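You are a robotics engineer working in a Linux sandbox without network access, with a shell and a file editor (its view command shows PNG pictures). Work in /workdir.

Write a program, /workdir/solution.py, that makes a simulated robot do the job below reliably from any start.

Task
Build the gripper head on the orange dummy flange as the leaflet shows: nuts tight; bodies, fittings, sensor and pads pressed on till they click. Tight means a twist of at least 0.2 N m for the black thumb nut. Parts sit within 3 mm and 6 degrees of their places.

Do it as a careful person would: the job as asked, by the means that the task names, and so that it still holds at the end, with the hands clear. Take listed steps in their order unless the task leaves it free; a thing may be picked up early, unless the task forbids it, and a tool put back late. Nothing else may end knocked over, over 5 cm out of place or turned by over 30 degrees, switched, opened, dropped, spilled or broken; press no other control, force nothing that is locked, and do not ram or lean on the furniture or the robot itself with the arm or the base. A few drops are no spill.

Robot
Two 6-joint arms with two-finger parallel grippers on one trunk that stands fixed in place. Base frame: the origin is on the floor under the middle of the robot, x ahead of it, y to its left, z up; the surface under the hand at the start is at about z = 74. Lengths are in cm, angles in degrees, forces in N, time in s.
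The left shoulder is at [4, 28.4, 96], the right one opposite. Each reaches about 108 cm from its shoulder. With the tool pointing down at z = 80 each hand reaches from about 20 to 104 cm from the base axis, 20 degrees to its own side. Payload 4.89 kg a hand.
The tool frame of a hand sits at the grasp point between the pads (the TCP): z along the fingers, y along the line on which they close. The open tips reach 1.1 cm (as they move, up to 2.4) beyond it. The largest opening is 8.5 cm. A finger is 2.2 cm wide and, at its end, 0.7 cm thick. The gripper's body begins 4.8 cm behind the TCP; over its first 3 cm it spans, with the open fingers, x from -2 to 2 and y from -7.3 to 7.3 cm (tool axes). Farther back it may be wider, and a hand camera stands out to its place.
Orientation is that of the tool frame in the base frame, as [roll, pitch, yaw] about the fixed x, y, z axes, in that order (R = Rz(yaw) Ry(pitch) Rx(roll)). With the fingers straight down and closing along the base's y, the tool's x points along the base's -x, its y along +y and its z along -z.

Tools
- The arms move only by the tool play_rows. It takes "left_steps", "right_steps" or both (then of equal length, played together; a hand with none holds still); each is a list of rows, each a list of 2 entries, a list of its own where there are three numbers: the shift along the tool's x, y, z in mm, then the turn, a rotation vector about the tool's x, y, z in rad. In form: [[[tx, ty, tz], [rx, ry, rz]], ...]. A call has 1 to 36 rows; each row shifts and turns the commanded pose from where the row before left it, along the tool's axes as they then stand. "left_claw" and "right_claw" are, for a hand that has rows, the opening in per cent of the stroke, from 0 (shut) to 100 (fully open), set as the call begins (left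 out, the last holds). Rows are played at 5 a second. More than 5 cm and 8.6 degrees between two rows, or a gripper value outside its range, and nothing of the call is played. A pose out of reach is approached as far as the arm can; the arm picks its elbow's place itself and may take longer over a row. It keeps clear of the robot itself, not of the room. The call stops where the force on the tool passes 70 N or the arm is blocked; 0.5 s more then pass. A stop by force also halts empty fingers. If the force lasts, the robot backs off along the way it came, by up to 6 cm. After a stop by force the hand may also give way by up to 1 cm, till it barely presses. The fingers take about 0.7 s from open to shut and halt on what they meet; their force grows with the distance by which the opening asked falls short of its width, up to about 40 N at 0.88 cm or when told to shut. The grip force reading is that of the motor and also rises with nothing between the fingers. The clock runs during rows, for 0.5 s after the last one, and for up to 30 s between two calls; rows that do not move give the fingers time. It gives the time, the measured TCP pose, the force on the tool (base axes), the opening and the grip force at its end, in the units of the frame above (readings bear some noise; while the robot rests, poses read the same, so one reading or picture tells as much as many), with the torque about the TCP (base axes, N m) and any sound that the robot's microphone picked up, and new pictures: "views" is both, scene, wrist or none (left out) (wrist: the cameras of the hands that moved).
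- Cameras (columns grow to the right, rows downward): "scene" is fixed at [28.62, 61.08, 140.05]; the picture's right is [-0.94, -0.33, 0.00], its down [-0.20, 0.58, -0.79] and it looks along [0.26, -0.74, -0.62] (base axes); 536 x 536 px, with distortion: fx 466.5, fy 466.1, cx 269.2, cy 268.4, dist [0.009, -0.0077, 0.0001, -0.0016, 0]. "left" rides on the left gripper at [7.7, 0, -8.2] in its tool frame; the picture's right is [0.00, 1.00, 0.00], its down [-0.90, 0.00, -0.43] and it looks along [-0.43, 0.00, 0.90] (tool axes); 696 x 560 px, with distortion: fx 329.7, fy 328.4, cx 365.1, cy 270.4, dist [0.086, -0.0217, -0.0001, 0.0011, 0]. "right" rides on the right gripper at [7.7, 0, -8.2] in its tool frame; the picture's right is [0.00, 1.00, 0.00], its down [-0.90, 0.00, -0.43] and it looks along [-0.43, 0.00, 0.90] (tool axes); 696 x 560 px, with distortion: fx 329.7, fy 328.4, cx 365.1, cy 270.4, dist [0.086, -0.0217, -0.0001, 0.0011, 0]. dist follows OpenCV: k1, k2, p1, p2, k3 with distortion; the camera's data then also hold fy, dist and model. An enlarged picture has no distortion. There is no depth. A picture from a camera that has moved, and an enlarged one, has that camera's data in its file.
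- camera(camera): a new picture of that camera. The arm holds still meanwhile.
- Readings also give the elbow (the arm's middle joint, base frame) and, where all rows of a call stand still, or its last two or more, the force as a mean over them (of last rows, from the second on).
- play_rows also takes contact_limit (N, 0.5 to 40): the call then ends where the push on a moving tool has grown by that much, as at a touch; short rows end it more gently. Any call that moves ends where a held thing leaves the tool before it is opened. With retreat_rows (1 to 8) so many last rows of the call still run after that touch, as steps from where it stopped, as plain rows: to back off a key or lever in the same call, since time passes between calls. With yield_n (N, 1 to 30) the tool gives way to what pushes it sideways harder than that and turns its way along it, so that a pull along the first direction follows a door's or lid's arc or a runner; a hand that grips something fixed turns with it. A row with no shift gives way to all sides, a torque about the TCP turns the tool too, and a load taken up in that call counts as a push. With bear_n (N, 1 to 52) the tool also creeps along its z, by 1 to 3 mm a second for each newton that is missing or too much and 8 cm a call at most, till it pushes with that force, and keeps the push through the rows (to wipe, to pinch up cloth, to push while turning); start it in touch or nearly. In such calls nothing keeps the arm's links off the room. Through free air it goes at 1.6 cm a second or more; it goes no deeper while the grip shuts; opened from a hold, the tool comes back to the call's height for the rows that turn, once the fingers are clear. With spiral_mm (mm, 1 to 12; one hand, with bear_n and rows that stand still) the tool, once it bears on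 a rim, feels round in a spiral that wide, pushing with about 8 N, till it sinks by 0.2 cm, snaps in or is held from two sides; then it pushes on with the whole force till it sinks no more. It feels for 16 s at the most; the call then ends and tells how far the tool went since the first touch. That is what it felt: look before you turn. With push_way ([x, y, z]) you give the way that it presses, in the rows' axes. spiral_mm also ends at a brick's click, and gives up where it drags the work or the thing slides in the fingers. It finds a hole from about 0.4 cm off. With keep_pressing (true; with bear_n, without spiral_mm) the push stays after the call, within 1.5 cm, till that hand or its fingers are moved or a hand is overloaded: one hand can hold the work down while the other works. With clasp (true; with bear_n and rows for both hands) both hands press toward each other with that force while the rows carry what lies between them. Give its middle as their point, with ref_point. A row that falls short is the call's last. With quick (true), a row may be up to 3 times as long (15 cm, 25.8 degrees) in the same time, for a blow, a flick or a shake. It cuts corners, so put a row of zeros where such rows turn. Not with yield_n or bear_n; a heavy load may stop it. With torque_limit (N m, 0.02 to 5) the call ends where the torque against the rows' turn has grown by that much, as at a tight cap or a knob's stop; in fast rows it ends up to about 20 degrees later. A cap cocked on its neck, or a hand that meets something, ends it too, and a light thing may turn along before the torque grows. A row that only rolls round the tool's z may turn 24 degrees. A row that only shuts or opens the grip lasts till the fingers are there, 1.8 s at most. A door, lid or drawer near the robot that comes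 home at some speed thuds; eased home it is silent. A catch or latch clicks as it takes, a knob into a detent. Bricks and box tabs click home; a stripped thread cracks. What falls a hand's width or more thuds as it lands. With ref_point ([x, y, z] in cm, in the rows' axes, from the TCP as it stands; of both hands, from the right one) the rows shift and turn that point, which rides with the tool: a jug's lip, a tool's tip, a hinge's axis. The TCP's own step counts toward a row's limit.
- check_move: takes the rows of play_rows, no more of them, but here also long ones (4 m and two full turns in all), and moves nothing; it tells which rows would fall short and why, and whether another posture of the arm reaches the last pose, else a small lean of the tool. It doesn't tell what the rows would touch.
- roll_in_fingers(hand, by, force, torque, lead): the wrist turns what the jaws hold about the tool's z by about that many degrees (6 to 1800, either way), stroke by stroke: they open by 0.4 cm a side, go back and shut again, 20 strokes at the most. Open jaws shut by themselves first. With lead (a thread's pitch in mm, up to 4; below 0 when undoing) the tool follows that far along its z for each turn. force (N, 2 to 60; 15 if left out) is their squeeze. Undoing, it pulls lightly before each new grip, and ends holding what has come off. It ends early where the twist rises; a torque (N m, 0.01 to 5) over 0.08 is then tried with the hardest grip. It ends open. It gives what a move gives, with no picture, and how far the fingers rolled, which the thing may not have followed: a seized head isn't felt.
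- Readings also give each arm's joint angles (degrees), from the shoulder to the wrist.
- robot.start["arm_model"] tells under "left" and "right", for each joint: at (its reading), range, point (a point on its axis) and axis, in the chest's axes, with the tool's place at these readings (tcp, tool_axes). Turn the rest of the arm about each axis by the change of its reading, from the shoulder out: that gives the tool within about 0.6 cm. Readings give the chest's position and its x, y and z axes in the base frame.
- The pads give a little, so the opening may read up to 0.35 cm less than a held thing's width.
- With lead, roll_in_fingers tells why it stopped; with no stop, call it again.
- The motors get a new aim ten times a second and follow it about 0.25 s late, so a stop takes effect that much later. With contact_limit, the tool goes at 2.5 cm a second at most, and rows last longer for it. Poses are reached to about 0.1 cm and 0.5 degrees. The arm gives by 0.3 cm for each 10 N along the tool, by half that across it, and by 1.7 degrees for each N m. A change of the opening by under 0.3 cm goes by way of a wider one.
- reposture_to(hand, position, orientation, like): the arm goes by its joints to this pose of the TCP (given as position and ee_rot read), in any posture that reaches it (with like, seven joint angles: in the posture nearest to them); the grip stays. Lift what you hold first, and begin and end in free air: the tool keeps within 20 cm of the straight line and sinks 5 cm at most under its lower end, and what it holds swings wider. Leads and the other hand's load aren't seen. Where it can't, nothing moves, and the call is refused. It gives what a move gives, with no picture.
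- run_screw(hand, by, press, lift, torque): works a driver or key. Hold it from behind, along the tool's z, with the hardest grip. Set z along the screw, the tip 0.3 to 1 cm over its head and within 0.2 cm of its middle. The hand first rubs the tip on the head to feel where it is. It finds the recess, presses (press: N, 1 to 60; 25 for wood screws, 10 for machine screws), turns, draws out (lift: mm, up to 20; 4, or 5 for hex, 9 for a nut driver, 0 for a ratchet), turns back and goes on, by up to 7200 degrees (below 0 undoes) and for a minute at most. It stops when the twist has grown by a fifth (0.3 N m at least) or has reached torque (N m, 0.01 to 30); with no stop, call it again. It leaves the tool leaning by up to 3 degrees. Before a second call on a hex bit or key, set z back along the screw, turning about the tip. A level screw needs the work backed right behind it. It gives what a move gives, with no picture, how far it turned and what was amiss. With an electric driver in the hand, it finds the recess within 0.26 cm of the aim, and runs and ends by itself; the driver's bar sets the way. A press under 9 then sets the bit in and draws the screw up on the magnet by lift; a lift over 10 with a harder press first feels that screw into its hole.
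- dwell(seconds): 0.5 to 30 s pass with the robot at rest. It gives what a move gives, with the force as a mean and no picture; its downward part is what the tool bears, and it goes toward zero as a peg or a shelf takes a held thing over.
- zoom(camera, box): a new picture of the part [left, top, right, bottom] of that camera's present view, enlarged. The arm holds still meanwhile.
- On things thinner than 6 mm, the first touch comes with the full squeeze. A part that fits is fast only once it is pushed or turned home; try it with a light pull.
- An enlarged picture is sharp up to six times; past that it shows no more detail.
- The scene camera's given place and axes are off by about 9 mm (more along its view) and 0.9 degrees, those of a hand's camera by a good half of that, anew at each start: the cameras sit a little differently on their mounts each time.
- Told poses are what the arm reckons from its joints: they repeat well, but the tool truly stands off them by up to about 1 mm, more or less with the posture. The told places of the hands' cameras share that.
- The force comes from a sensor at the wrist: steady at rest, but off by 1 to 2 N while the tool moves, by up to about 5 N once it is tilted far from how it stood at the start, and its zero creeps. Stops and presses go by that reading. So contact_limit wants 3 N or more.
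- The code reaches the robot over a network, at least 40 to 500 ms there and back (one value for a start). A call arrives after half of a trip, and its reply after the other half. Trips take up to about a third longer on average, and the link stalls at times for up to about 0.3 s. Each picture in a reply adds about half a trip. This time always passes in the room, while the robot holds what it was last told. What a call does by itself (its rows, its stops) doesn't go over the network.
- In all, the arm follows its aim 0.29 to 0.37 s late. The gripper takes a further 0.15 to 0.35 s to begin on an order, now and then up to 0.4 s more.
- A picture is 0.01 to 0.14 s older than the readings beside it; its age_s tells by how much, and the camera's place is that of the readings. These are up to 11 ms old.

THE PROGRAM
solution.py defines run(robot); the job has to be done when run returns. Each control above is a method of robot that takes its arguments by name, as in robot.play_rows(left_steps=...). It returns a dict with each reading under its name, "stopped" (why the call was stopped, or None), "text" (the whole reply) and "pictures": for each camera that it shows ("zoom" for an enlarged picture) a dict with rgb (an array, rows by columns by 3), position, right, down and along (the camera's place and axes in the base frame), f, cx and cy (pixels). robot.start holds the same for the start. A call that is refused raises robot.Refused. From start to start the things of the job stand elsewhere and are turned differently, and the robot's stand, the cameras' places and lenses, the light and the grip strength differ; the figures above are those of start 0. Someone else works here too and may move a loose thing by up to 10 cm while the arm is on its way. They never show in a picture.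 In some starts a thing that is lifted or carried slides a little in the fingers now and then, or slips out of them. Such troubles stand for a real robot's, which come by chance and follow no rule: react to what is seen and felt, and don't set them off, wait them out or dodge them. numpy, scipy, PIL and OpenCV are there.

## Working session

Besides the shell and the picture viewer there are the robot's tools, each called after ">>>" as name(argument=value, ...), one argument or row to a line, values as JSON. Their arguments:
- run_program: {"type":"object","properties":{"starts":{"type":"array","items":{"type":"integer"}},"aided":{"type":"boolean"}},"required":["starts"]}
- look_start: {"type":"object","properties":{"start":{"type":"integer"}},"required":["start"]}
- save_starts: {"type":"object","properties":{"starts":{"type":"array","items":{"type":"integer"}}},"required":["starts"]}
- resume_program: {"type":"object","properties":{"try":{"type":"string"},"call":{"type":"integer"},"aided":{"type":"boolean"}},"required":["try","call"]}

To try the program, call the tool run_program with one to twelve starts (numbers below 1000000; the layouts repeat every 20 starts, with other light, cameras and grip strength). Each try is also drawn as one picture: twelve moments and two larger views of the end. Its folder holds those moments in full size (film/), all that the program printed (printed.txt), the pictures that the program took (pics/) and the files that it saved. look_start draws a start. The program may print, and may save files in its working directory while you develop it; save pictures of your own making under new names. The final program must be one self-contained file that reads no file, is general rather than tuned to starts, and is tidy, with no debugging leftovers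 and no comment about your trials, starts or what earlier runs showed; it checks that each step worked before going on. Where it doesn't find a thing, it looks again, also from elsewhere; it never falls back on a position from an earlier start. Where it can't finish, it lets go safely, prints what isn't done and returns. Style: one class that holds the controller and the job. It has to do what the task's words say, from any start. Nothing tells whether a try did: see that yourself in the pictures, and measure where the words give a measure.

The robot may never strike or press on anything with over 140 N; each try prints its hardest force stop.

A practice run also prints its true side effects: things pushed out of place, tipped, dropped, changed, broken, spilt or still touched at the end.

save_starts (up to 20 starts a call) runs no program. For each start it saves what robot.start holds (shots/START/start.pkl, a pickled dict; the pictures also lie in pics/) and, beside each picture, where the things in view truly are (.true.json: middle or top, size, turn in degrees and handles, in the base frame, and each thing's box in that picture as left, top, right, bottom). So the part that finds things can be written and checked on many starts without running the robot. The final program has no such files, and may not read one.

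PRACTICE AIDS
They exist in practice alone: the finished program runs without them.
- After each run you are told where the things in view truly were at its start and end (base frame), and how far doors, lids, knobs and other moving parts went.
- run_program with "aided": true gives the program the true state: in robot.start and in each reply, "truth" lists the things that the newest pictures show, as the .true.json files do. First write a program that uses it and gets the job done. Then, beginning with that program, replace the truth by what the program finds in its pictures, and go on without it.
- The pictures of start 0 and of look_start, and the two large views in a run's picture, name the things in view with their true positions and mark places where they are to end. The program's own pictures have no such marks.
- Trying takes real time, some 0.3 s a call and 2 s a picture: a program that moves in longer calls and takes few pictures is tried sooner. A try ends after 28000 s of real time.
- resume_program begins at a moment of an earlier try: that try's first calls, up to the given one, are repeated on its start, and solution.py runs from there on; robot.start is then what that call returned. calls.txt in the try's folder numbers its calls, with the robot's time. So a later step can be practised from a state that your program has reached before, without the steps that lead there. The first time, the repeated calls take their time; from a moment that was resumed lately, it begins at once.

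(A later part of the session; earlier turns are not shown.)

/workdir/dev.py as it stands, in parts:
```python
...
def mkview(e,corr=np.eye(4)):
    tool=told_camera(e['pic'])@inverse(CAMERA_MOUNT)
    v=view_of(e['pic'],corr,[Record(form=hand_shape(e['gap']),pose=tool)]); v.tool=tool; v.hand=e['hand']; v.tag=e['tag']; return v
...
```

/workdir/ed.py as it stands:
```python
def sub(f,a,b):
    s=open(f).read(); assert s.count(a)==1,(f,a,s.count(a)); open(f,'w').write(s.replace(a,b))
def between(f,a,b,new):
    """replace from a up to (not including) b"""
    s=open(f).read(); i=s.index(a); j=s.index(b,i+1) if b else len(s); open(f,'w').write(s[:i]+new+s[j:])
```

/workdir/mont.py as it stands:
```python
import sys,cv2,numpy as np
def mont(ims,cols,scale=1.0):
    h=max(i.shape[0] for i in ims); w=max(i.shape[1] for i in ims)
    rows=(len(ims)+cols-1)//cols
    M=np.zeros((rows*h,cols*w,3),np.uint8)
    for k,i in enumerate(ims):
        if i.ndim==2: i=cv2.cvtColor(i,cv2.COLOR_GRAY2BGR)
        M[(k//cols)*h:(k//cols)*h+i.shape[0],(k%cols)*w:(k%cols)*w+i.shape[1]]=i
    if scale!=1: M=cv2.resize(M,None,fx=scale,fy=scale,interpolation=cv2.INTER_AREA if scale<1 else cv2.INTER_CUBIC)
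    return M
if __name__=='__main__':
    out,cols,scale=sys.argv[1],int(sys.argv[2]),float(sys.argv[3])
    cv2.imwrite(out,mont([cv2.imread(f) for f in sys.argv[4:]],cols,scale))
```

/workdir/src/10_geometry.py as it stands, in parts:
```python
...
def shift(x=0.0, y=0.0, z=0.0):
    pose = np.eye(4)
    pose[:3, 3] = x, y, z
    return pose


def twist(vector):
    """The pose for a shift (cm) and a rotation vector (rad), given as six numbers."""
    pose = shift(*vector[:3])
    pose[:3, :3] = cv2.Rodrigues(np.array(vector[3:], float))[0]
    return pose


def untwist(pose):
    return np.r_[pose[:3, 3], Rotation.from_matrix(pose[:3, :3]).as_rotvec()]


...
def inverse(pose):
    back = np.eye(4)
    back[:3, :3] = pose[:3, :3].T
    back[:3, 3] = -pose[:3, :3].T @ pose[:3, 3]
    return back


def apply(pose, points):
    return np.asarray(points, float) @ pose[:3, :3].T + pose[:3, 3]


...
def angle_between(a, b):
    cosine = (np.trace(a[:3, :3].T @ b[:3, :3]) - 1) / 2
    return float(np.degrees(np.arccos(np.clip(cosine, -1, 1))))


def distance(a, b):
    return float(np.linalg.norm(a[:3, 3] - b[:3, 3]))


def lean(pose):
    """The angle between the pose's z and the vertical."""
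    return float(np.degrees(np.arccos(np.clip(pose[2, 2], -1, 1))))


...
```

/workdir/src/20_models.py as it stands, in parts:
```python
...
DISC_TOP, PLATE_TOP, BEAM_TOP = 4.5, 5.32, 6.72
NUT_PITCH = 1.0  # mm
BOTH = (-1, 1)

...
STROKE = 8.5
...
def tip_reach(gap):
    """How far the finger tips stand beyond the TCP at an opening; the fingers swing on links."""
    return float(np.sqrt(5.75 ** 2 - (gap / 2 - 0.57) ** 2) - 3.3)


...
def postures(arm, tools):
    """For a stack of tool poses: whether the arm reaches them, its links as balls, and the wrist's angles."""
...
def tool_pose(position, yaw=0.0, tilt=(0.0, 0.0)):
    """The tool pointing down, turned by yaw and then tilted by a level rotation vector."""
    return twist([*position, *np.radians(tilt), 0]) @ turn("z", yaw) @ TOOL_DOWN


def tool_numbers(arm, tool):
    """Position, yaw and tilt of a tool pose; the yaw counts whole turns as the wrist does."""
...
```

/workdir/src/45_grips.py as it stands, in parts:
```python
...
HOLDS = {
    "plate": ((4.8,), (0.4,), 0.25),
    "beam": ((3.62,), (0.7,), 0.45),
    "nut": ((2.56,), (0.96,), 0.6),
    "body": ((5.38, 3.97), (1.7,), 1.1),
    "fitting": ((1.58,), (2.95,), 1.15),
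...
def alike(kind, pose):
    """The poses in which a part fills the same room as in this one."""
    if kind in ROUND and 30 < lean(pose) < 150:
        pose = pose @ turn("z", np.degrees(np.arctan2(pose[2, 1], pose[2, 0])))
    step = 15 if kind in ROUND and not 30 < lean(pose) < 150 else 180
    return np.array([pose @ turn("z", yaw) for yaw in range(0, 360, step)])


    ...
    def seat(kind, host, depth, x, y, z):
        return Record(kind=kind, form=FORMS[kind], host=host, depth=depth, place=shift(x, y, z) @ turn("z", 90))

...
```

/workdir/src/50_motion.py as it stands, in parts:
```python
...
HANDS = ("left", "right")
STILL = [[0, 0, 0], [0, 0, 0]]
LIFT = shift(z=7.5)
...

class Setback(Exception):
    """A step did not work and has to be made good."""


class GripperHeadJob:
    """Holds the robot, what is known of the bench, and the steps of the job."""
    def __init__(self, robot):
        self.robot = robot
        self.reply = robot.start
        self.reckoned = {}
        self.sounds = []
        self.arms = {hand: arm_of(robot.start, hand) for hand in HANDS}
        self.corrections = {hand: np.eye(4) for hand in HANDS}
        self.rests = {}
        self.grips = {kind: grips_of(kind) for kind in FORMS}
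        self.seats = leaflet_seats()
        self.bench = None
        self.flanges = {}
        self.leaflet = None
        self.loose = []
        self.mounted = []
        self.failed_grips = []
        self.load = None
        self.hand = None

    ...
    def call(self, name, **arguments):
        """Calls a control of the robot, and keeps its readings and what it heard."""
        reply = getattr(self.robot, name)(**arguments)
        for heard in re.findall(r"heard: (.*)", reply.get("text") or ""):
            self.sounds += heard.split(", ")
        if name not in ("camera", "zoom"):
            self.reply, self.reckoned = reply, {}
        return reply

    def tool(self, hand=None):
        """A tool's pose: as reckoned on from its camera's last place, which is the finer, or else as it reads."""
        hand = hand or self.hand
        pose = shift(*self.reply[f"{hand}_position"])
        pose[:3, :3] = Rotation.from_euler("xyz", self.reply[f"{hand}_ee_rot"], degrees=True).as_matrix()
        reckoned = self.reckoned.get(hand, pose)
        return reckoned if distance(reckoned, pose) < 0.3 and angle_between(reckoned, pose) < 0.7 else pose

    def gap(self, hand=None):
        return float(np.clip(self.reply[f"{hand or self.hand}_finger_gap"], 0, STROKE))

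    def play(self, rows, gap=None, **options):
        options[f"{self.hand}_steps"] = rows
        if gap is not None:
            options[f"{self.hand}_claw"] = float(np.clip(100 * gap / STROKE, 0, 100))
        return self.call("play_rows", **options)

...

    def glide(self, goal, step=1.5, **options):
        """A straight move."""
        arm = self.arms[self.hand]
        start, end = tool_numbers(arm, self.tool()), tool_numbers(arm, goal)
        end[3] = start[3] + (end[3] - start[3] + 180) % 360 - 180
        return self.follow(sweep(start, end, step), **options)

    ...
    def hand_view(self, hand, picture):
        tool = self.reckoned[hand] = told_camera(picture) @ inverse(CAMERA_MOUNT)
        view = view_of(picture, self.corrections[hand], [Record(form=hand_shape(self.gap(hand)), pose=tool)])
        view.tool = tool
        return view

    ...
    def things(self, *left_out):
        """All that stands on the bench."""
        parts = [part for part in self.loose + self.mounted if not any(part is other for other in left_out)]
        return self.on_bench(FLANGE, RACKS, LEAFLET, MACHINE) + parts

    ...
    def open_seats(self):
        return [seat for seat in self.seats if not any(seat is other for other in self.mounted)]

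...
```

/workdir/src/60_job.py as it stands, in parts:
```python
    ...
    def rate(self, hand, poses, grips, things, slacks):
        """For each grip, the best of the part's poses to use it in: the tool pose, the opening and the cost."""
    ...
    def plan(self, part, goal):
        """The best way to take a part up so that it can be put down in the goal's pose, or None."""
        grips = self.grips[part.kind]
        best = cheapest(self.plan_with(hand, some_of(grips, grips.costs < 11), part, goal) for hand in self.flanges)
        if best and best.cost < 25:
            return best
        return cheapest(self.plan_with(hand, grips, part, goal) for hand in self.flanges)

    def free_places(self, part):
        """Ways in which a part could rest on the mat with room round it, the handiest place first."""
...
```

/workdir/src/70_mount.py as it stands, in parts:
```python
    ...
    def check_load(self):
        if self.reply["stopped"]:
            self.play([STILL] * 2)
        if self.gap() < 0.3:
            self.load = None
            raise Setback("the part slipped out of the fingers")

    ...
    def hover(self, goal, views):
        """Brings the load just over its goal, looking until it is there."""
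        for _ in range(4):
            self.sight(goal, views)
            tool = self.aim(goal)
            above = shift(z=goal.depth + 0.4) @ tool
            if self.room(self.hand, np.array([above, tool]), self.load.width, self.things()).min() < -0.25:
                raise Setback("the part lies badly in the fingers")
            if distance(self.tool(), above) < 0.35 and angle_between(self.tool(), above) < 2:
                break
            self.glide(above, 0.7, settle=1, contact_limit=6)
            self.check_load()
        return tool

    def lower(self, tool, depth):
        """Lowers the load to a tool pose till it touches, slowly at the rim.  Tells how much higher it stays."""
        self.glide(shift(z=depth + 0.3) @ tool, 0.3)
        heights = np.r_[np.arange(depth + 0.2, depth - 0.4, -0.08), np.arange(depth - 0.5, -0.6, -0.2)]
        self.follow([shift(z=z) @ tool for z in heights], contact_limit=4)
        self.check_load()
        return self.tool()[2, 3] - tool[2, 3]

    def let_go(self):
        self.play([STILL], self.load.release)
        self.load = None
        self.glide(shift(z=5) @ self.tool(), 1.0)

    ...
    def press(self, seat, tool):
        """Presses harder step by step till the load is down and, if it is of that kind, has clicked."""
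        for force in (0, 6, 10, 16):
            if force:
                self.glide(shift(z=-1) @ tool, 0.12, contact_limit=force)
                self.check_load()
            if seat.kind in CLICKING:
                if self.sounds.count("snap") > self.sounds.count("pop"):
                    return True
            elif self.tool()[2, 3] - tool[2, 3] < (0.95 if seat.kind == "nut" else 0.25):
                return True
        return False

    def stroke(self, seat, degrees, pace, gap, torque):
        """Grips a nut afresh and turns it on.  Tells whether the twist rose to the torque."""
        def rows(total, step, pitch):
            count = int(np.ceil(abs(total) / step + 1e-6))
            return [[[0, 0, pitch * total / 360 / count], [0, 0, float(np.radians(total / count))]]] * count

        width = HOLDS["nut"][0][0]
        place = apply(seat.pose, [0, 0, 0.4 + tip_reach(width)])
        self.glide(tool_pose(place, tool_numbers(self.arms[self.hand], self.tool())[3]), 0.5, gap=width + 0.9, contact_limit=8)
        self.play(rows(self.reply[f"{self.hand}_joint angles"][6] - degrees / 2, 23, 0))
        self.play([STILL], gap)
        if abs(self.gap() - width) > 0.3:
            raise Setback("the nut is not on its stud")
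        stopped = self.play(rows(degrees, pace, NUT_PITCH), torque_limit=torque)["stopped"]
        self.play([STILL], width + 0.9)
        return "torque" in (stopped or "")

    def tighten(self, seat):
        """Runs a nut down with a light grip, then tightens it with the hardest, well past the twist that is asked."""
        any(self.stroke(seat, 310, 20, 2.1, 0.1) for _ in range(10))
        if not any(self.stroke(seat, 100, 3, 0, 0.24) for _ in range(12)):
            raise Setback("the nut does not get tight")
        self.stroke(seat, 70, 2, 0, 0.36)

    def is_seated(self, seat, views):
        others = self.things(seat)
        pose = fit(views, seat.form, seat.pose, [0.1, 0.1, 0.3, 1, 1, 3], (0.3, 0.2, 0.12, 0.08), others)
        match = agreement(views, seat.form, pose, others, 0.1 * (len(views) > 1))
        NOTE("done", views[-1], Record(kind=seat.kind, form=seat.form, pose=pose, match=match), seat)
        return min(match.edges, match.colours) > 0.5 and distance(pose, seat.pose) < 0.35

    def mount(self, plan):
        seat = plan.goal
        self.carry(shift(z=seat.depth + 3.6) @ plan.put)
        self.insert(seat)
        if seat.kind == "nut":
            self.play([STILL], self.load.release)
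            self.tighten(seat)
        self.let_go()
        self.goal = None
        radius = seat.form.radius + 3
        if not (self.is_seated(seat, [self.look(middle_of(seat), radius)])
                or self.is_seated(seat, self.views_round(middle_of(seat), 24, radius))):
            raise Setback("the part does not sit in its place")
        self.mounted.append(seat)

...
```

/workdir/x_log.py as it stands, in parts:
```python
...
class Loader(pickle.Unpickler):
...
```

```bash
cd /workdir; cat > solution.py <<'E'
import numpy as np
from scipy.spatial.transform import Rotation as R
S=[[0,0,0],[0,0,0]]
def run(robot):
    def cam():
        p=robot.camera(camera='right')['pictures']['right']; M=np.eye(4); M[:3,:3]=np.c_[p['right'],p['down'],p['along']]; M[:3,3]=p['position']
        C=np.eye(4); C[:3,3]=7.67,0,-8.1; C[:3,:3]=(R.from_euler('z',90,degrees=True)*R.from_euler('x',-25.5,degrees=True)).as_matrix()
        return M@np.linalg.inv(C)
    a=cam()
    for tag,row,k in (('x.04',[[.04,.06,.16],[0,0,0]],{}),('r.0004',[[0,0,0],[.0004,.0006,.0016]],{}),('turn',[[0,0,0],[0,0,.02]],{}),('x.04',[[.04,.06,.16],[0,0,0]],{}),('x.1',[[.1,0,1]  ,[0,0,0]],{}),('cl',[[.04,.06,.16],[0,0,0]],dict(contact_limit=4)),('tq',[[0,0,.054],[0,0,.03]],dict(torque_limit=.2)),('notq',[[0,0,.054],[0,0,-.03]],{})):
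        r=robot.play_rows(right_steps=[row]*30+[S]*2,**k); b=cam(); d=np.linalg.inv(a)@b; a=b
        print(tag,row,(d[:3,3]*10/30).round(4),(R.from_matrix(d[:3,:3]).as_rotvec()/30).round(5),r['right_joint angles'][6])
E
for s in 33 26 20 30; do echo; echo $s; grep -E "STOP|heard" runs/012_start$s/log.txt | grep -v -E "changed by as much|torque grew" | cut -c1-190 | head -4; done;  awk '/== .* body/{f=1} f' runs/012_start33/log.txt | grep -E "==|cont=4|held|done" | sed 's/STOP.*asked//' | cut -c1-100 | tail -52
```

```text
33

26
145 282s r  torq=0.24 step=34 off[-0.30 -0.19 0.07] F[-8.3 3.1 2.3] g2.61 T0.0 STOP row 14: the held thing left the tool 
160 310s r  torq=0.36 step=36 off[-0.25 -0.28 0.05] F[0.4 6.8 0.1] g2.64 T0.01 STOP row 16: the held thing left the tool 

20
149 292s r  torq=0.24 step=34 off[-0.06 -0.15 0.01] F[0.3 9.6 -0.3] g2.55 T-0.03 STOP row 17: the force on the tool passed its limit at 71 N (the readings a 
518 884s r  step=8 [50.9 -0.0 81.7] F[0.5 0.0 0.0] g0.00 STOP row 7: the held thing left the tool 
891 1461s r  step=12 [50.9 -0.1 80.8] F[-0.4 0.1 0.1] g0.00 STOP row 12: the held thing left the tool heard: thud

30
143 287s r  torq=0.24 step=34 off[-0.03 -0.16 -0.10] F[1.5 5.3 0.6] g2.55 T-0.01 STOP row 20: the force on the tool passed its limit at 72 N (the readings a 
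148 298s r  torq=0.24 step=34 off[-0.08 -0.26 -0.10] F[1.5 4.9 1.0] g2.58 T-0.04 STOP row 22: the force on the tool passed its limit at 70 N (the readings a 
153 309s r  torq=0.24 step=34 off[-0.11 -0.27 -0.02] F[1.9 5.9 1.2] g2.65 T0.01 STOP row 23: the force on the tool passed its limit at 71 N (the readings a 
158 320s r  torq=0.24 step=34 off[-0.12 -0.34 -0.02] F[1.7 4.5 0.9] g2.65 T0.0 STOP row 22: the force on the tool passed its limit at 71 N (the readings a 
    * held fitting v60 d [0.05 0.00 -0.06] r [0.0 1.9 -0.0] e 0.85 x 0.94 c 0.52 L 18
305 692s r  cont=4 step=14 off[-0.07 0.12 0.02] F[-0.9 2.5 -2.4] g1.56  heard: snap
    * done fitting v61 d [0.05 0.01 0.01] r [0.7 0.2 -1.0] e 0.83 x 0.90 c 0.62 L 18
== 309 sensor right cost 4 w 1.3 slopes 0,0 from [50.0 -6.0 77.3]
    * held sensor v63 d [0.05 0.02 0.05] r [-0.2 -0.5 0.0] e 0.71 x 0.76 c 0.99 L 14
    * held sensor v64 d [0.01 0.01 0.01] r [-0.2 0.3 0.0] e 0.71 x 0.77 c 0.98 L 14
321 726s r  cont=4 step=14 off[-0.08 0.05 0.13] F[0.3 1.0 -1.1] g1.24  heard: snap
    * done sensor v65 d [0.03 0.03 -0.16] r [-0.0 -0.6 1.0] e 0.75 x 0.77 c 1.00 L 17
== 325 jaw right cost 7 w 1.6 slopes 0,0 from [59.4 -5.5 76.5]
    * held jaw v67 d [-0.01 0.02 -0.06] r [0.1 0.3 -0.0] e 0.85 x 0.94 c 1.00 L 15
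    * held jaw v68 d [0.03 -0.00 -0.04] r [0.0 -0.1 -0.0] e 0.77 x 0.93 c 1.00 L 15
337 757s r  cont=4 step=16 off[0.02 0.00 0.10] F[0.1 0.7 0.7] g1.61  
    * done jaw v69 d [0.01 -0.06 -0.13] r [0.1 -0.3 0.4] e 0.91 x 0.99 c 1.00 L 18
== 341 jaw right cost 7 w 1.6 slopes 0,0 from [48.0 -26.1 76.5]
    * held jaw v71 d [0.01 0.02 -0.03] r [0.0 -0.2 -0.0] e 0.82 x 0.89 c 1.00 L 15
    * held jaw v72 d [0.02 -0.00 -0.02] r [0.0 -0.1 0.0] e 0.87 x 0.97 c 1.00 L 15
353 788s r  cont=4 step=16 off[0.02 0.06 0.09] F[0.9 1.3 0.9] g1.61  
    * done jaw v73 d [-0.05 -0.01 -0.05] r [0.1 -0.2 0.1] e 0.94 x 0.98 c 1.00 L 18
== 357 jaw right cost 10 w 1.6 slopes 0,0 from [66.4 -32.3 76.5]
    * held jaw v75 d [0.02 0.02 -0.01] r [-0.0 -0.2 0.1] e 0.83 x 0.92 c 1.00 L 15
    * held jaw v76 d [0.01 -0.00 -0.01] r [-0.0 -0.1 0.1] e 0.75 x 0.97 c 1.00 L 15
369 821s r  cont=4 step=16 off[-0.04 0.08 0.08] F[0.3 0.9 1.0] g1.61  
    * done jaw v77 d [0.02 0.02 -0.06] r [0.1 -0.1 0.2] e 0.96 x 0.99 c 1.00 L 18
== 373 jaw right cost 41 w 1.6 slopes 30,30 from [64.2 -49.8 76.5]
    * held jaw v79 d [-0.00 0.00 0.04] r [0.1 -0.0 -0.2] e 0.80 x 0.94 c 1.00 L 19
    * held jaw v80 d [-0.01 0.00 0.01] r [0.1 -0.3 -0.1] e 0.79 x 0.93 c 1.00 L 20
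385 857s r  cont=4 step=16 off[-0.00 0.09 0.16] F[-0.1 1.1 1.1] g1.61  
    * done jaw v81 d [-0.06 0.05 -0.09] r [0.0 -0.1 0.1] e 0.92 x 0.89 c 1.00 L 19
== 389 pad right cost 14 w 2.3 slopes 0,0 from [45.7 -15.8 75.3]
    * held pad v83 d [-0.03 0.03 0.06] r [0.1 -1.3 -0.2] e 0.88 x 0.86 c 1.00 L 11
    * held pad v84 d [-0.01 0.00 0.01] r [0.0 -0.1 -0.1] e 0.83 x 0.84 c 1.00 L 11
401 890s r  cont=4 step=18 off[0.04 0.07 0.01] F[0.4 1.1 1.4] g2.28  heard: snap
    * done pad v85 d [0.06 -0.05 0.02] r [-0.1 -0.7 -0.1] e 0.95 x 0.98 c 1.00 L 11
== 405 pad right cost 16 w 2.3 slopes 0,0 from [54.2 -35.1 75.3]
    * held pad v87 d [-0.04 0.03 -0.02] r [-0.0 -0.8 0.1] e 0.84 x 0.77 c 1.00 L 11
    * held pad v88 d [-0.02 0.00 0.02] r [-0.0 -0.1 0.0] e 0.82 x 0.87 c 1.00 L 11
417 923s r  cont=4 step=18 off[-0.04 0.02 1.63] F[-0.2 1.1 0.7] g2.28  
    * held pad v89 d [0.01 -0.00 -0.01] r [0.0 -0.6 -0.0] e 0.87 x 0.77 c 1.00 L 11
422 932s r  cont=4 step=18 off[-0.03 0.04 -0.04] F[0.2 0.6 1.2] g2.28  heard: snap
    * done pad v90 d [0.09 -0.00 0.00] r [-0.0 -0.7 0.0] e 0.95 x 0.98 c 1.00 L 11
== 426 pad right cost 32 w 1.5 slopes 0,0 from [61.2 -15.8 75.3]
    * held pad v92 d [-0.02 0.01 0.04] r [0.0 1.1 0.0] e 0.87 x 0.88 c 1.00 L 8
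    * held pad v93 d [-0.02 0.00 0.02] r [0.0 0.3 -0.0] e 0.84 x 0.81 c 1.00 L 8
438 965s r  cont=4 step=18 off[-0.04 0.08 0.04] F[-0.2 -1.7 1.7] g1.47  heard: snap
    * done pad v94 d [-0.02 -0.01 -0.00] r [0.0 0.6 -0.1] e 0.98 x 0.97 c 1.00 L 10
== 442 pad right cost 55 w 2.3 slopes 30,30 from [55.3 -50.7 75.3]
    * held pad v96 d [0.15 -0.03 -0.04] r [-0.0 -0.2 0.0] e 0.65 x 0.63 c 1.00 L 8
    * held pad v97 d [0.07 -0.02 -0.07] r [-0.0 0.0 -0.1] e 0.75 x 0.56 c 1.00 L 8
454 1000s r  cont=4 step=18 off[0.00 0.05 2.08] F[0.7 0.6 -0.1] g2.28  
    * held pad v98 d [0.05 -0.01 -0.06] r [-0.0 0.0 -0.0] e 0.79 x 0.58 c 1.00 L 7
459 1008s r  cont=4 step=18 off[-0.05 0.10 0.51] F[0.5 0.6 1.0] g2.28  heard: snap
    * done pad v99 d [0.16 0.09 -0.25] r [0.0 -0.1 0.3] e 0.96 x 0.96 c 1.00 L 8
```

>>> run_program(
  starts=[25],
  aided=true,
)

```text
start 25: the program ran to its end; ended at 61 s after 17 calls; force stops 0; side effects: none; picture: runs/013_start25/film.png
truly, at the start (base frame, cm): brown adapter plate middle [57.6, 10.2, 74.6], turned 121.0 degrees; gripper beam middle [57.7, -13.9, 75.3], turned -83.0 degrees; steel jaw middle [50.5, -27.5, 76.5], turned -29.0 degrees; steel jaw middle [69.1, -43.9, 76.5], turned -37.0 degrees; steel jaw middle [63.7, -53.1, 76.5], turned 156.0 degrees; steel jaw middle [58.2, -42.9, 76.5], turned 140.0 degrees; black thumb nut middle [72.4, 15.6, 74.9], turned 13.0 degrees; black gripper body middle [78.2, 7.4, 75.7], turned -60.0 degrees; blue air fitting middle [59.6, -38.4, 76.1], turned 52.0 degrees; orange finger pad middle [78.6, -18.9, 75.3], turned 107.0 degrees; orange finger pad middle [58.5, -50.0, 75.3], turned -73.0 degrees; black thumb nut middle [71.5, 9.4, 74.9], turned 55.0 degrees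; black gripper body middle [49.7, -4.5, 75.7], turned 169.0 degrees; blue air fitting middle [65.1, -6.5, 76.1], turned 22.0 degrees; orange finger pad middle [59.8, -33.6, 75.3], turned 54.0 degrees; orange finger pad middle [66.4, -18.0, 75.3], turned 15.0 degrees
truly, at the end (base frame, cm): brown adapter plate middle [57.6, 10.2, 74.6], turned 121.0 degrees; gripper beam middle [57.7, -13.9, 75.3], turned -83.0 degrees; steel jaw middle [50.5, -27.5, 76.5], turned -29.0 degrees; steel jaw middle [69.1, -43.9, 76.5], turned -37.0 degrees; steel jaw middle [63.7, -53.1, 76.5], turned 156.0 degrees; steel jaw middle [58.2, -42.9, 76.5], turned 140.0 degrees; black thumb nut middle [72.4, 15.6, 74.9], turned 13.0 degrees; black gripper body middle [78.2, 7.4, 75.7], turned -60.0 degrees; blue air fitting middle [59.6, -38.4, 76.1], turned 52.0 degrees; orange finger pad middle [78.6, -18.9, 75.3], turned 107.0 degrees; orange finger pad middle [58.5, -50.0, 75.3], turned -73.0 degrees; black thumb nut middle [71.5, 9.4, 74.9], turned 55.0 degrees; black gripper body middle [49.7, -4.5, 75.7], turned 169.0 degrees; blue air fitting middle [65.1, -6.5, 76.1], turned 22.0 degrees; orange finger pad middle [59.8, -33.6, 75.3], turned 54.0 degrees; orange finger pad middle [66.4, -18.0, 75.3], turned 15.0 degrees
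x.04 [[0.04, 0.06, 0.16], [0, 0, 0]] [-0.0028  0.0955  0.2038] [1.e-05 1.e-05 0.e+00] -14.9
r.0004 [[0, 0, 0], [0.0004, 0.0006, 0.0016]] [-0.0036  0.0036 -0.0054] [0.00026 0.00033 0.00147] -12.1
turn [[0, 0, 0], [0, 0, 0.02]] [0.0082 0.004  0.0096] [0.00012 0.00024 0.02023] 22.7
x.04 [[0.04, 0.06, 0.16], [0, 0, 0]] [0.0035 0.104  0.1812] [ 0.e+00 -1.e-05  0.e+00] 23.1
x.1 [[0.1, 0, 1], [0, 0, 0]] [ 0.0893 -0.0025  1.0173] [ 2.e-05  0.e+00 -0.e+00] 23.1
cl [[0.04, 0.06, 0.16], [0, 0, 0]] [0.0152 0.0986 0.1911] [-1.e-05 -1.e-05  1.e-05] 23.4
tq [[0, 0, 0.054], [0, 0, 0.03]] [-0.0029  0.005   0.0937] [-7.000e-05  7.000e-05  3.003e-02] 75.0
notq [[0, 0, 0.054], [0, 0, -0.03]] [-0.0087  0.0009  0.106 ] [-5.000e-05 -2.700e-04 -3.005e-02] 23.4
```

```bash
cd /workdir; grep -n -B9 -A14 "^518 " runs/012_start20/log.txt | cut -c1-150;  grep -B3 -A10 "^891 " runs/012_start20/log.txt | cut -c1-150; ls -l --time-style=full-iso runs/012_start*/film.png runs/012_start*/state4*.pk | awk '{print $7,$9}' | cut -c1-8,19-
```

```text
478-507 864s r  step=9 claw=100.0 [72.5 -5.7 92.0] F[-0.1 1.4 -0.9] g8.50  
479-509 868s r  step=8 claw=100.0 [63.2 1.1 92.1] F[0.2 -1.0 -1.6] g8.50  
480-511 870s r  step=8 claw=100.0 [72.5 7.5 91.2] F[0.7 -1.0 0.1] g8.50  
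481-== 512 nut right cost 0 w 2.56 slopes 0,0 from [50.8 -0.1 74.9]
482-513 875s r  step=9 claw=51.29 [50.8 -0.1 84.5] F[0.4 0.1 -0.2] g4.30  
483-    * take nut v134 d [-0.03 0.07 -0.03] r [-2.6 -1.2 -4.0] e 0.77 x 0.80 c 1.00 L 12
484-515 877s r  step=1 [50.9 0.0 84.5] F[0.3 0.0 -0.1] g4.30  
485-516 881s r  cont=5 step=15 [50.9 0.1 77.0] F[0.3 -0.1 -0.1] g4.30  
486-517 882s r  step=1 claw=0.0 [50.9 0.1 77.0] F[0.3 -0.3 0.3] g2.52  
487:518 884s r  step=8 [50.9 -0.0 81.7] F[0.5 0.0 0.0] g0.00 STOP row 7: the held thing left the tool 
488-519 886s r  step=2 [50.9 -0.0 81.7] F[0.3 -0.2 -0.2] g0.00  
489-!! the part slipped out of the fingers
490-520 888s r  step=4 [50.9 -0.1 85.7] F[0.3 -0.1 -0.6] g0.00  
491-521 890s r  step=6 claw=100.0 [53.8 -6.7 94.7] F[-0.2 1.2 -1.1] g8.50  
492-523 893s r  step=8 claw=100.0 [43.3 1.1 94.4] F[0.3 -0.7 -1.3] g8.50  
493-525 896s r  step=8 claw=100.0 [53.9 8.7 93.8] F[0.6 -1.2 0.4] g8.50  
494-    * found nut v137 at [50.7 0.1 74.9] lean 0 e 0.86 x 0.97 c 1.00 L 37
495-527 900s r  step=13 claw=100.0 [64.6 -27.7 99.6] F[-0.1 0.3 -0.1] g8.50  
496-529 903s r  step=6 claw=100.0 [64.5 -40.1 99.2] F[0.9 -0.2 0.0] g8.50  
497-531 906s r  step=8 claw=100.0 [82.6 -41.9 99.2] F[0.3 -0.7 -0.2] g8.50  
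498-533 910s r  step=13 claw=100.0 [47.7 -39.9 99.2] F[0.9 -0.3 -0.2] g8.50  
499-535 912s r  step=6 claw=100.0 [47.5 -27.7 99.7] F[0.3 -0.3 -0.2] g8.50  
500-537 915s r  step=7 claw=100.0 [47.3 -10.3 99.7] F[0.2 -0.3 -0.5] g8.50  
501-539 918s r  step=7 claw=100.0 [64.4 -10.4 99.6] F[-0.2 0.1 -0.5] g8.50  
889 1455s r  step=2 off[0.21 0.07 2.13] F[0.9 -0.2 2.1] g2.52  
!! the part does not go in
890 1457s r  step=4 [62.1 -14.8 89.6] F[-0.2 -0.7 -1.0] g2.52  
891 1461s r  step=12 [50.9 -0.1 80.8] F[-0.4 0.1 0.1] g0.00 STOP row 12: the held thing left the tool heard: thud
892 1463s r  step=6 [45.0 -6.1 80.9] F[-0.4 0.0 -0.5] g0.00  
893 1468s r  cont=4 step=25 [45.0 -6.1 76.6] F[-0.6 0.1 0.5] g0.00 STOP row 24: the force on the tool changed by as much as was asked 
894 1470s r  step=1 claw=39.53 [45.0 -6.1 76.6] F[-0.5 -0.3 -0.4] g3.39  
895 1472s r  step=5 [44.9 -6.1 81.6] F[-0.3 -0.4 -0.7] g3.39  
896 1474s r  step=7 claw=100.0 [47.9 -12.8 94.7] F[-1.3 0.9 -1.2] g8.50  
898 1477s r  step=8 claw=100.0 [37.3 -4.9 94.4] F[-0.5 -1.4 -1.3] g8.50  
900 1480s r  step=8 claw=100.0 [48.0 2.6 93.9] F[-0.2 -1.4 -0.1] g8.50  
    * found nut v252 at [47.1 -3.7 74.9] lean 180 e 0.92 x 0.98 c 1.00 L 52
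902 1486s r  step=13 claw=100.0 [64.4 -27.8 99.6] F[-0.7 0.1 -0.5] g8.50  
904 1488s r  step=6 claw=100.0 [64.6 -40.1 99.2] F[-0.3 -0.5 -0.3] g8.50  
00:00:00 runs/012_start20/film.png
17:25:50 runs/012_start20/state42.pk
17:39:29 runs/012_start20/state457.pk
00:00:00 runs/012_start22/film.png
17:25:39 runs/012_start22/state42.pk
17:39:16 runs/012_start22/state447.pk
00:00:00 runs/012_start26/film.png
17:25:49 runs/012_start26/state42.pk
00:00:00 runs/012_start30/film.png
17:27:08 runs/012_start30/state42.pk
17:41:48 runs/012_start30/state450.pk
00:00:00 runs/012_start31/film.png
17:25:44 runs/012_start31/state42.pk
17:39:41 runs/012_start31/state453.pk
00:00:00 runs/012_start33/film.png
17:43:07 runs/012_start33/state405.pk
17:27:12 runs/012_start33/state42.pk
17:43:54 runs/012_start33/state426.pk
17:44:33 runs/012_start33/state442.pk
```

```bash
cd /workdir; python - <<'E'
from ed import *
f='src/50_motion.py'
sub(f,'self.reply, self.reckoned = reply, {}','self.reply = reply')
sub(f,'        self.reckoned = {}\n','        self.commanded = {hand: self.measured(hand) for hand in HANDS}\n')
sub(f,'self.reckoned[hand] = told','self.commanded[hand] = told')
between(f,'    def tool(self','    def gap(self','''    def measured(self, hand=None):
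        hand = hand or self.hand
        pose = shift(*self.reply[f"{hand}_position"])
        pose[:3, :3] = Rotation.from_euler("xyz", self.reply[f"{hand}_ee_rot"], degrees=True).as_matrix()
        return pose

    def tool(self, hand=None):
        return self.commanded[hand or self.hand]

''')
between(f,'    def play(self','    def glide(self','''    def play(self, steps, gap=None, **options):
        """Plays steps of the working tool, rounded as the robot rounds them.  Returns why it stopped, if it did."""
        steps = [rounded(step) for step in steps]
        options[f"{self.hand}_steps"] = [[(10 * step[:3]).tolist(), step[3:].tolist()] for step in steps]
        if gap is not None:
            options[f"{self.hand}_claw"] = float(np.clip(100 * gap / STROKE, 0, 100))
        stopped = self.call("play_rows", **options)["stopped"] or ""
        reckoned = np.linalg.multi_dot([self.tool()] + [twist(step) for step in steps])
        self.commanded[self.hand] = self.measured() if stopped else reckoned
        return stopped

    def follow(self, poses, gap=None, settle=0, **options):
        """Leads the tool through the poses, one a row.  Tells whether it got to the last."""
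        poses = list(poses) + [poses[-1]] * settle
        for first in range(0, len(poses), 36):
            tool, steps = self.tool(), []
            for pose in poses[first:first + 36]:
                steps.append(rounded(untwist(inverse(tool) @ pose)))
                tool = tool @ twist(steps[-1])
            if self.play(steps, gap, **options) or not is_near(self.measured(), tool, 0.8, 2):
                return False
        return True

''')
sub(f,'STILL = [[0, 0, 0], [0, 0, 0]]','STILL = np.zeros(6)')
sub(f,'''class Setback(''','''def rounded(step):
    return np.r_[np.round(step[:3], 2), np.round(step[3:], 4)]


class Setback(''')
sub('src/10_geometry.py','def lean(pose)','''def is_near(a, b, apart, degrees):
    return distance(a, b) < apart and angle_between(a, b) < degrees


def lean(pose)''')
f='src/70_mount.py'
sub(f,'''        if self.reply["stopped"]:
            self.play([STILL] * 2)
''','''        if "left the tool" in (self.reply["stopped"] or ""):
            self.play([STILL] * 2, 0)
''')
sub(f,'distance(self.tool(), above) < 0.35 and angle_between(self.tool(), above) < 2','is_near(self.tool(), above, 0.35, 2)')
sub(f,'''        self.glide(shift(z=depth + 0.3) @ tool, 0.3)
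        heights = np.r_[np.arange(depth + 0.2, depth - 0.4, -0.08), np.arange(depth - 0.5, -0.6, -0.2)]''','''        heights = np.r_[[depth + 0.35] * 2, np.arange(depth + 0.25, depth - 0.4, -0.08), np.arange(depth - 0.5, -0.6, -0.2)]''')
sub(f,'return self.tool()[2, 3] - tool[2, 3]','return self.measured()[2, 3] - tool[2, 3]')
sub(f,'elif self.tool()[2, 3] - tool[2, 3]','elif self.measured()[2, 3] - tool[2, 3]')
between(f,'    def stroke(self','    def is_seated','''    def stroke(self, seat, degrees, pace, gap, torque):
        """Grips a nut afresh and turns it on.  Tells whether the twist rose to the torque."""
        def roll(total, step, sink):
            count = int(abs(total) / step) + 1
            return [np.array([0, 0, sink / count, 0, 0, np.radians(total / count)])] * count

        arm, width = self.arms[self.hand], HOLDS["nut"][0][0]
        tool = tool_pose(apply(seat.pose, [0, 0, 0.45 + tip_reach(width)]), tool_numbers(arm, self.tool())[3])
        self.play([STILL], width + 0.9)
        if not is_near(self.tool(), tool, 0.4, 2):
            self.glide(tool, 0.5, contact_limit=8)
        back = roll(postures(arm, tool[None]).spin[0] - degrees / 2, 23, 0)
        self.play([untwist(inverse(self.tool()) @ tool)] + back)
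        self.play([STILL], gap)
        if abs(self.gap() - width) > 0.3:
            raise Setback("the nut is not on its stud")
        return "torque" in self.play(roll(degrees, pace, NUT_LEAD * degrees / 360), torque_limit=torque)

    def tighten(self, seat):
        """Runs a nut down with a light grip, then tightens it with the hardest, well past the twist that is asked."""
        any(self.stroke(seat, 316, 20, 2.1, 0.1) for _ in range(10))
        if not any(self.stroke(seat, 100, 3, 0, 0.24) for _ in range(5)):
            raise Setback("the nut does not get tight")
        self.stroke(seat, 50, 2, 0, 0.36)

''')
sub('src/20_models.py','NUT_PITCH = 1.0  # mm\n','NUT_LEAD = 0.17  # a little more than the thread\'s pitch, so that the nut is pushed on lightly\n')
sub(f,'''            self.play([STILL], self.load.release)
            self.tighten''','''            self.tighten''')
open('dev.py','a').write('''
_x=open('/workdir/x_log.py').read(); exec(_x[_x.index('NAMED ='):_x.index('def save_state')])
def NOTE(*a): pass
def PLAN(*a): pass
def rdir(a): return glob.glob('/workdir/runs/'+a.replace('_','_start'))[0]
def state_job(a,n):
    d=rdir(a); s=int(d.split('start')[1]); job=GripperHeadJob(Record(start=pickle.load(open(f'/workdir/shots/{s%20}/start.pkl','rb'))))
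    job.__dict__.update(Loader(open(f'{d}/state{n}.pk','rb')).load()); return job
def run_views(a,numbers):
    d=rdir(a); log=pickle.load(open(d+'/log.pk','rb')); N=pickle.load(open(d+'/notes.pk','rb')); out=[]
    for k in numbers:
        e=log[k]; v=mkview(dict(e,pic=dict(e['pic'],rgb=cv2.imdecode(e['pic']['rgb'],1))),N['corr'][e['hand']]); v.truth=e.get('truth'); v.number=k; out.append(v)
    return out
''')
E
for s in 20 22 26 30 31 33; do echo $s $(awk '/==/{exit} /found/{n++} END{print n}' runs/012_start$s/log.txt) $(grep -m1 == runs/012_start$s/log.txt); done; awk '/==/{exit} /found/' runs/012_start20/log.txt; ls runs/012_start20/; python vn.py 012_20 0.5 3 251 252 6
```

```text
20 17 == 42 plate right cost 7 w 4.8 slopes 0,0 from [62.3 13.2 74.6]
22 17 == 42 plate right cost 6 w 4.8 slopes 0,0 from [68.2 10.2 74.4]
26 17 == 42 plate right cost 7 w 4.8 slopes 0,0 from [70.4 12.4 74.6]
30 17 == 42 plate left cost 3 w 4.8 slopes 0,0 from [69.0 9.3 74.6]
31 17 == 42 plate right cost 40 w 4.8 slopes 15,15 from [72.3 22.7 74.6]
33 17 == 42 plate left cost 2 w 4.8 slopes 1,0 from [49.2 27.2 74.6]
    * found beam v21 at [43.6 -7.2 75.3] lean 0 e 0.92 x 0.96 c 1.00 L 323
    * found body v21 at [49.6 17.4 75.7] lean 0 e 0.90 x 0.93 c 1.00 L 141
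    * found body v21 at [77.7 14.5 75.5] lean 0 e 0.96 x 0.98 c 1.00 L 142
    * found plate v21 at [62.3 13.2 74.6] lean 0 e 0.98 x 1.00 c 0.91 L 165
    * found pad v21 at [70.7 -40.4 75.3] lean 0 e 0.92 x 0.91 c 1.00 L 34
    * found sensor v21 at [53.4 -8.0 77.3] lean 0 e 0.87 x 0.97 c 1.00 L 72
    * found jaw v21 at [54.7 -18.3 76.5] lean 0 e 0.75 x 0.96 c 1.00 L 66
    * found pad v21 at [52.0 -24.6 75.3] lean 0 e 0.89 x 0.96 c 1.00 L 56
    * found jaw v21 at [42.6 -31.4 76.5] lean 0 e 0.82 x 0.94 c 1.00 L 31
    * found nut v21 at [55.1 3.6 74.9] lean 0 e 0.88 x 0.98 c 1.00 L 71
    * found pad v21 at [46.8 -49.3 75.3] lean 0 e 0.91 x 0.99 c 1.00 L 18
    * found pad v21 at [69.3 -9.0 75.3] lean 0 e 0.86 x 0.88 c 0.98 L 39
    * found fitting v21 at [77.5 -40.2 75.9] lean 0 e 0.79 x 1.00 c 0.81 L 37
    * found jaw v21 at [49.8 -42.1 76.5] lean 0 e 0.82 x 0.99 c 1.00 L 39
    * found jaw v21 at [47.7 -30.4 76.5] lean 0 e 0.80 x 0.98 c 1.00 L 43
    * found nut v21 at [39.7 19.2 74.9] lean 0 e 0.85 x 0.95 c 1.00 L 25
    * found fitting v21 at [84.6 -43.5 75.9] lean 0 e 0.70 x 0.97 c 0.75 L 18
calls.txt
film
film.png
log.pk
log.txt
notes.pk
pics
printed.txt
solution.py
state205.pk
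state260.pk
state330.pk
state386.pk
state42.pk
state457.pk
state512.pk
state519.pk
state570.pk
state61.pk
state639.pk
state694.pk
state763.pk
state81.pk
state818.pk
state889.pk
state945.pk
state960.pk
state975.pk
```

```bash
cd /workdir; awk '/^891 /{f=1} f' runs/012_start20/log.txt | grep -E "==|\*|!!|cont=4" | cut -c1-130
```

```text
893 1468s r  cont=4 step=25 [45.0 -6.1 76.6] F[-0.6 0.1 0.5] g0.00 STOP row 24: the force on the tool changed by as much as was as
    * found nut v252 at [47.1 -3.7 74.9] lean 180 e 0.92 x 0.98 c 1.00 L 52
== 945 nut right cost 484 w 2.56 slopes 0,0 from [47.1 -3.7 74.9] DETOUR
    * take nut v274 d [0.00 0.03 -0.03] r [-0.5 0.9 -1.4] e 0.80 x 0.87 c 1.00 L 18
    * held nut v275 d [0.08 0.01 -0.06] r [-0.0 0.8 0.0] e 0.80 x 0.88 c 1.00 L 18
    * held nut v276 d [0.02 0.00 -0.02] r [-0.0 0.3 0.0] e 0.75 x 0.83 c 1.00 L 18
957 1612s r  cont=4 step=9 [45.1 -6.1 76.9] F[-0.2 0.3 0.4] g2.52 STOP row 6: the force on the tool changed by as much as was aske
== 960 nut right cost 484 w 2.56 slopes 0,0 from [45.0 -6.1 74.9] DETOUR
    * take nut v277 d [-0.08 -0.06 -0.05] r [-1.0 1.4 -1.3] e 0.82 x 0.85 c 1.00 L 18
    * held nut v278 d [0.10 0.02 -0.02] r [0.0 1.0 0.0] e 0.79 x 0.88 c 1.00 L 18
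    * held nut v279 d [0.01 0.00 -0.01] r [0.0 0.3 -0.0] e 0.76 x 0.86 c 1.00 L 18
972 1666s r  cont=4 step=9 [45.1 -6.0 77.0] F[-0.6 0.2 0.2] g2.52 STOP row 4: the force on the tool changed by as much as was aske
== 975 nut right cost 484 w 2.56 slopes 0,0 from [45.0 -6.1 74.9] DETOUR
    * take nut v280 d [-0.06 0.05 -0.07] r [0.9 1.5 -1.1] e 0.80 x 0.89 c 1.00 L 19
    * held nut v281 d [0.12 0.02 -0.02] r [0.0 1.1 0.0] e 0.79 x 0.89 c 1.00 L 18
    * held nut v282 d [0.01 0.00 -0.01] r [0.0 0.3 -0.0] e 0.77 x 0.84 c 1.00 L 18
987 1721s r  cont=4 step=9 [45.2 -6.1 76.9] F[-0.7 0.1 0.0] g2.52 STOP row 4: the force on the tool changed by as much as was aske
```

```bash
cd /workdir; cat > t_flip.py <<'E'
from dev import *
job=state_job('012_20',960)
p=[p for p in job.loose if p.kind=='nut'][0]; kind='nut'
g=job.grips[kind]; tilt=np.round(np.degrees(np.arctan2(-g.tools[:,0,2],-g.tools[:,2,2])))+1000*(g.widths<2)
def sh(nm,r): print(nm,{int(x):int((r.costs+g.costs)[tilt==x].min()) for x in sorted(set(tilt)) if np.isfinite(r.costs[tilt==x].min())})
print(sorted(set(tilt)))
for h in HANDS:
    sh('take',job.rate(h,alike(kind,p.pose),g,job.things(p),(.9,.5,.25)))
for pl in list(itertools.islice(job.free_places(p),5)):
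    sh(f'put {lean(pl.pose):.0f}',job.rate('right',alike(kind,pl.pose),g,job.things(p),(.4,.2)))
E
python t_flip.py
```

```text
[np.float64(-180.0), np.float64(-165.0), np.float64(-150.0), np.float64(-135.0), np.float64(-120.0), np.float64(-105.0), np.float64(-90.0), np.float64(-75.0), np.float64(-60.0), np.float64(-45.0), np.float64(-30.0), np.float64(-15.0), np.float64(0.0), np.float64(15.0), np.float64(30.0), np.float64(45.0), np.float64(60.0), np.float64(75.0), np.float64(90.0), np.float64(105.0), np.float64(120.0), np.float64(135.0), np.float64(150.0), np.float64(165.0), np.float64(820.0), np.float64(910.0), np.float64(937.0), np.float64(1090.0)]
take {-180: 3, -165: 28, -150: 34, -135: 40, -120: 46, 135: 40, 150: 34, 165: 28}
take {-180: 3, -165: 28, -150: 34, -135: 40, -120: 46, 135: 40, 150: 34, 165: 28}
put 0 {-45: 25, -30: 15, -15: 6, 0: 0, 15: 6, 30: 15, 45: 26, 60: 31}
put 180 {-180: 3, -165: 28, -150: 34, -135: 40, -120: 46, 135: 40, 150: 34, 165: 28}
put 90 {-120: 16, -105: 10, -90: 3, -75: 9, -60: 15, -45: 32, 45: 31, 60: 13, 75: 7, 90: 0, 105: 6, 120: 12, 135: 21, 150: 27, 910: 30, 1090: 30}
put 90 {-135: 23, -120: 14, -105: 7, -90: 1, -75: 7, -60: 12, 75: 9, 90: 2, 105: 8, 120: 14, 135: 23, 150: 29, 910: 32, 1090: 32}
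put 90 {-135: 21, -120: 12, -105: 6, -90: 0, -75: 6, -60: 12, 75: 15, 90: 5, 105: 11, 120: 17, 135: 27, 910: 28, 1090: 28}
```

```bash
cd /workdir; cat >> t_flip.py <<'E'
seat=job.open_seats()[0]
for pl in list(itertools.islice(job.free_places(p),8)):
    a=job.plan(p,pl); b=job.plan(pl,seat); print(round(lean(pl.pose)),a and a.cost,b and b.cost)
E
python t_flip.py | tail -8
```

```text
0 None 0.06335696227583217
180 3.601215414327865 None
90 None 60.89944779177618
90 None 68.81552197001918
90 None 59.52901134697146
90 None 59.432201915040764
90 None 45.72198646629755
90 None 47.108070464417
```

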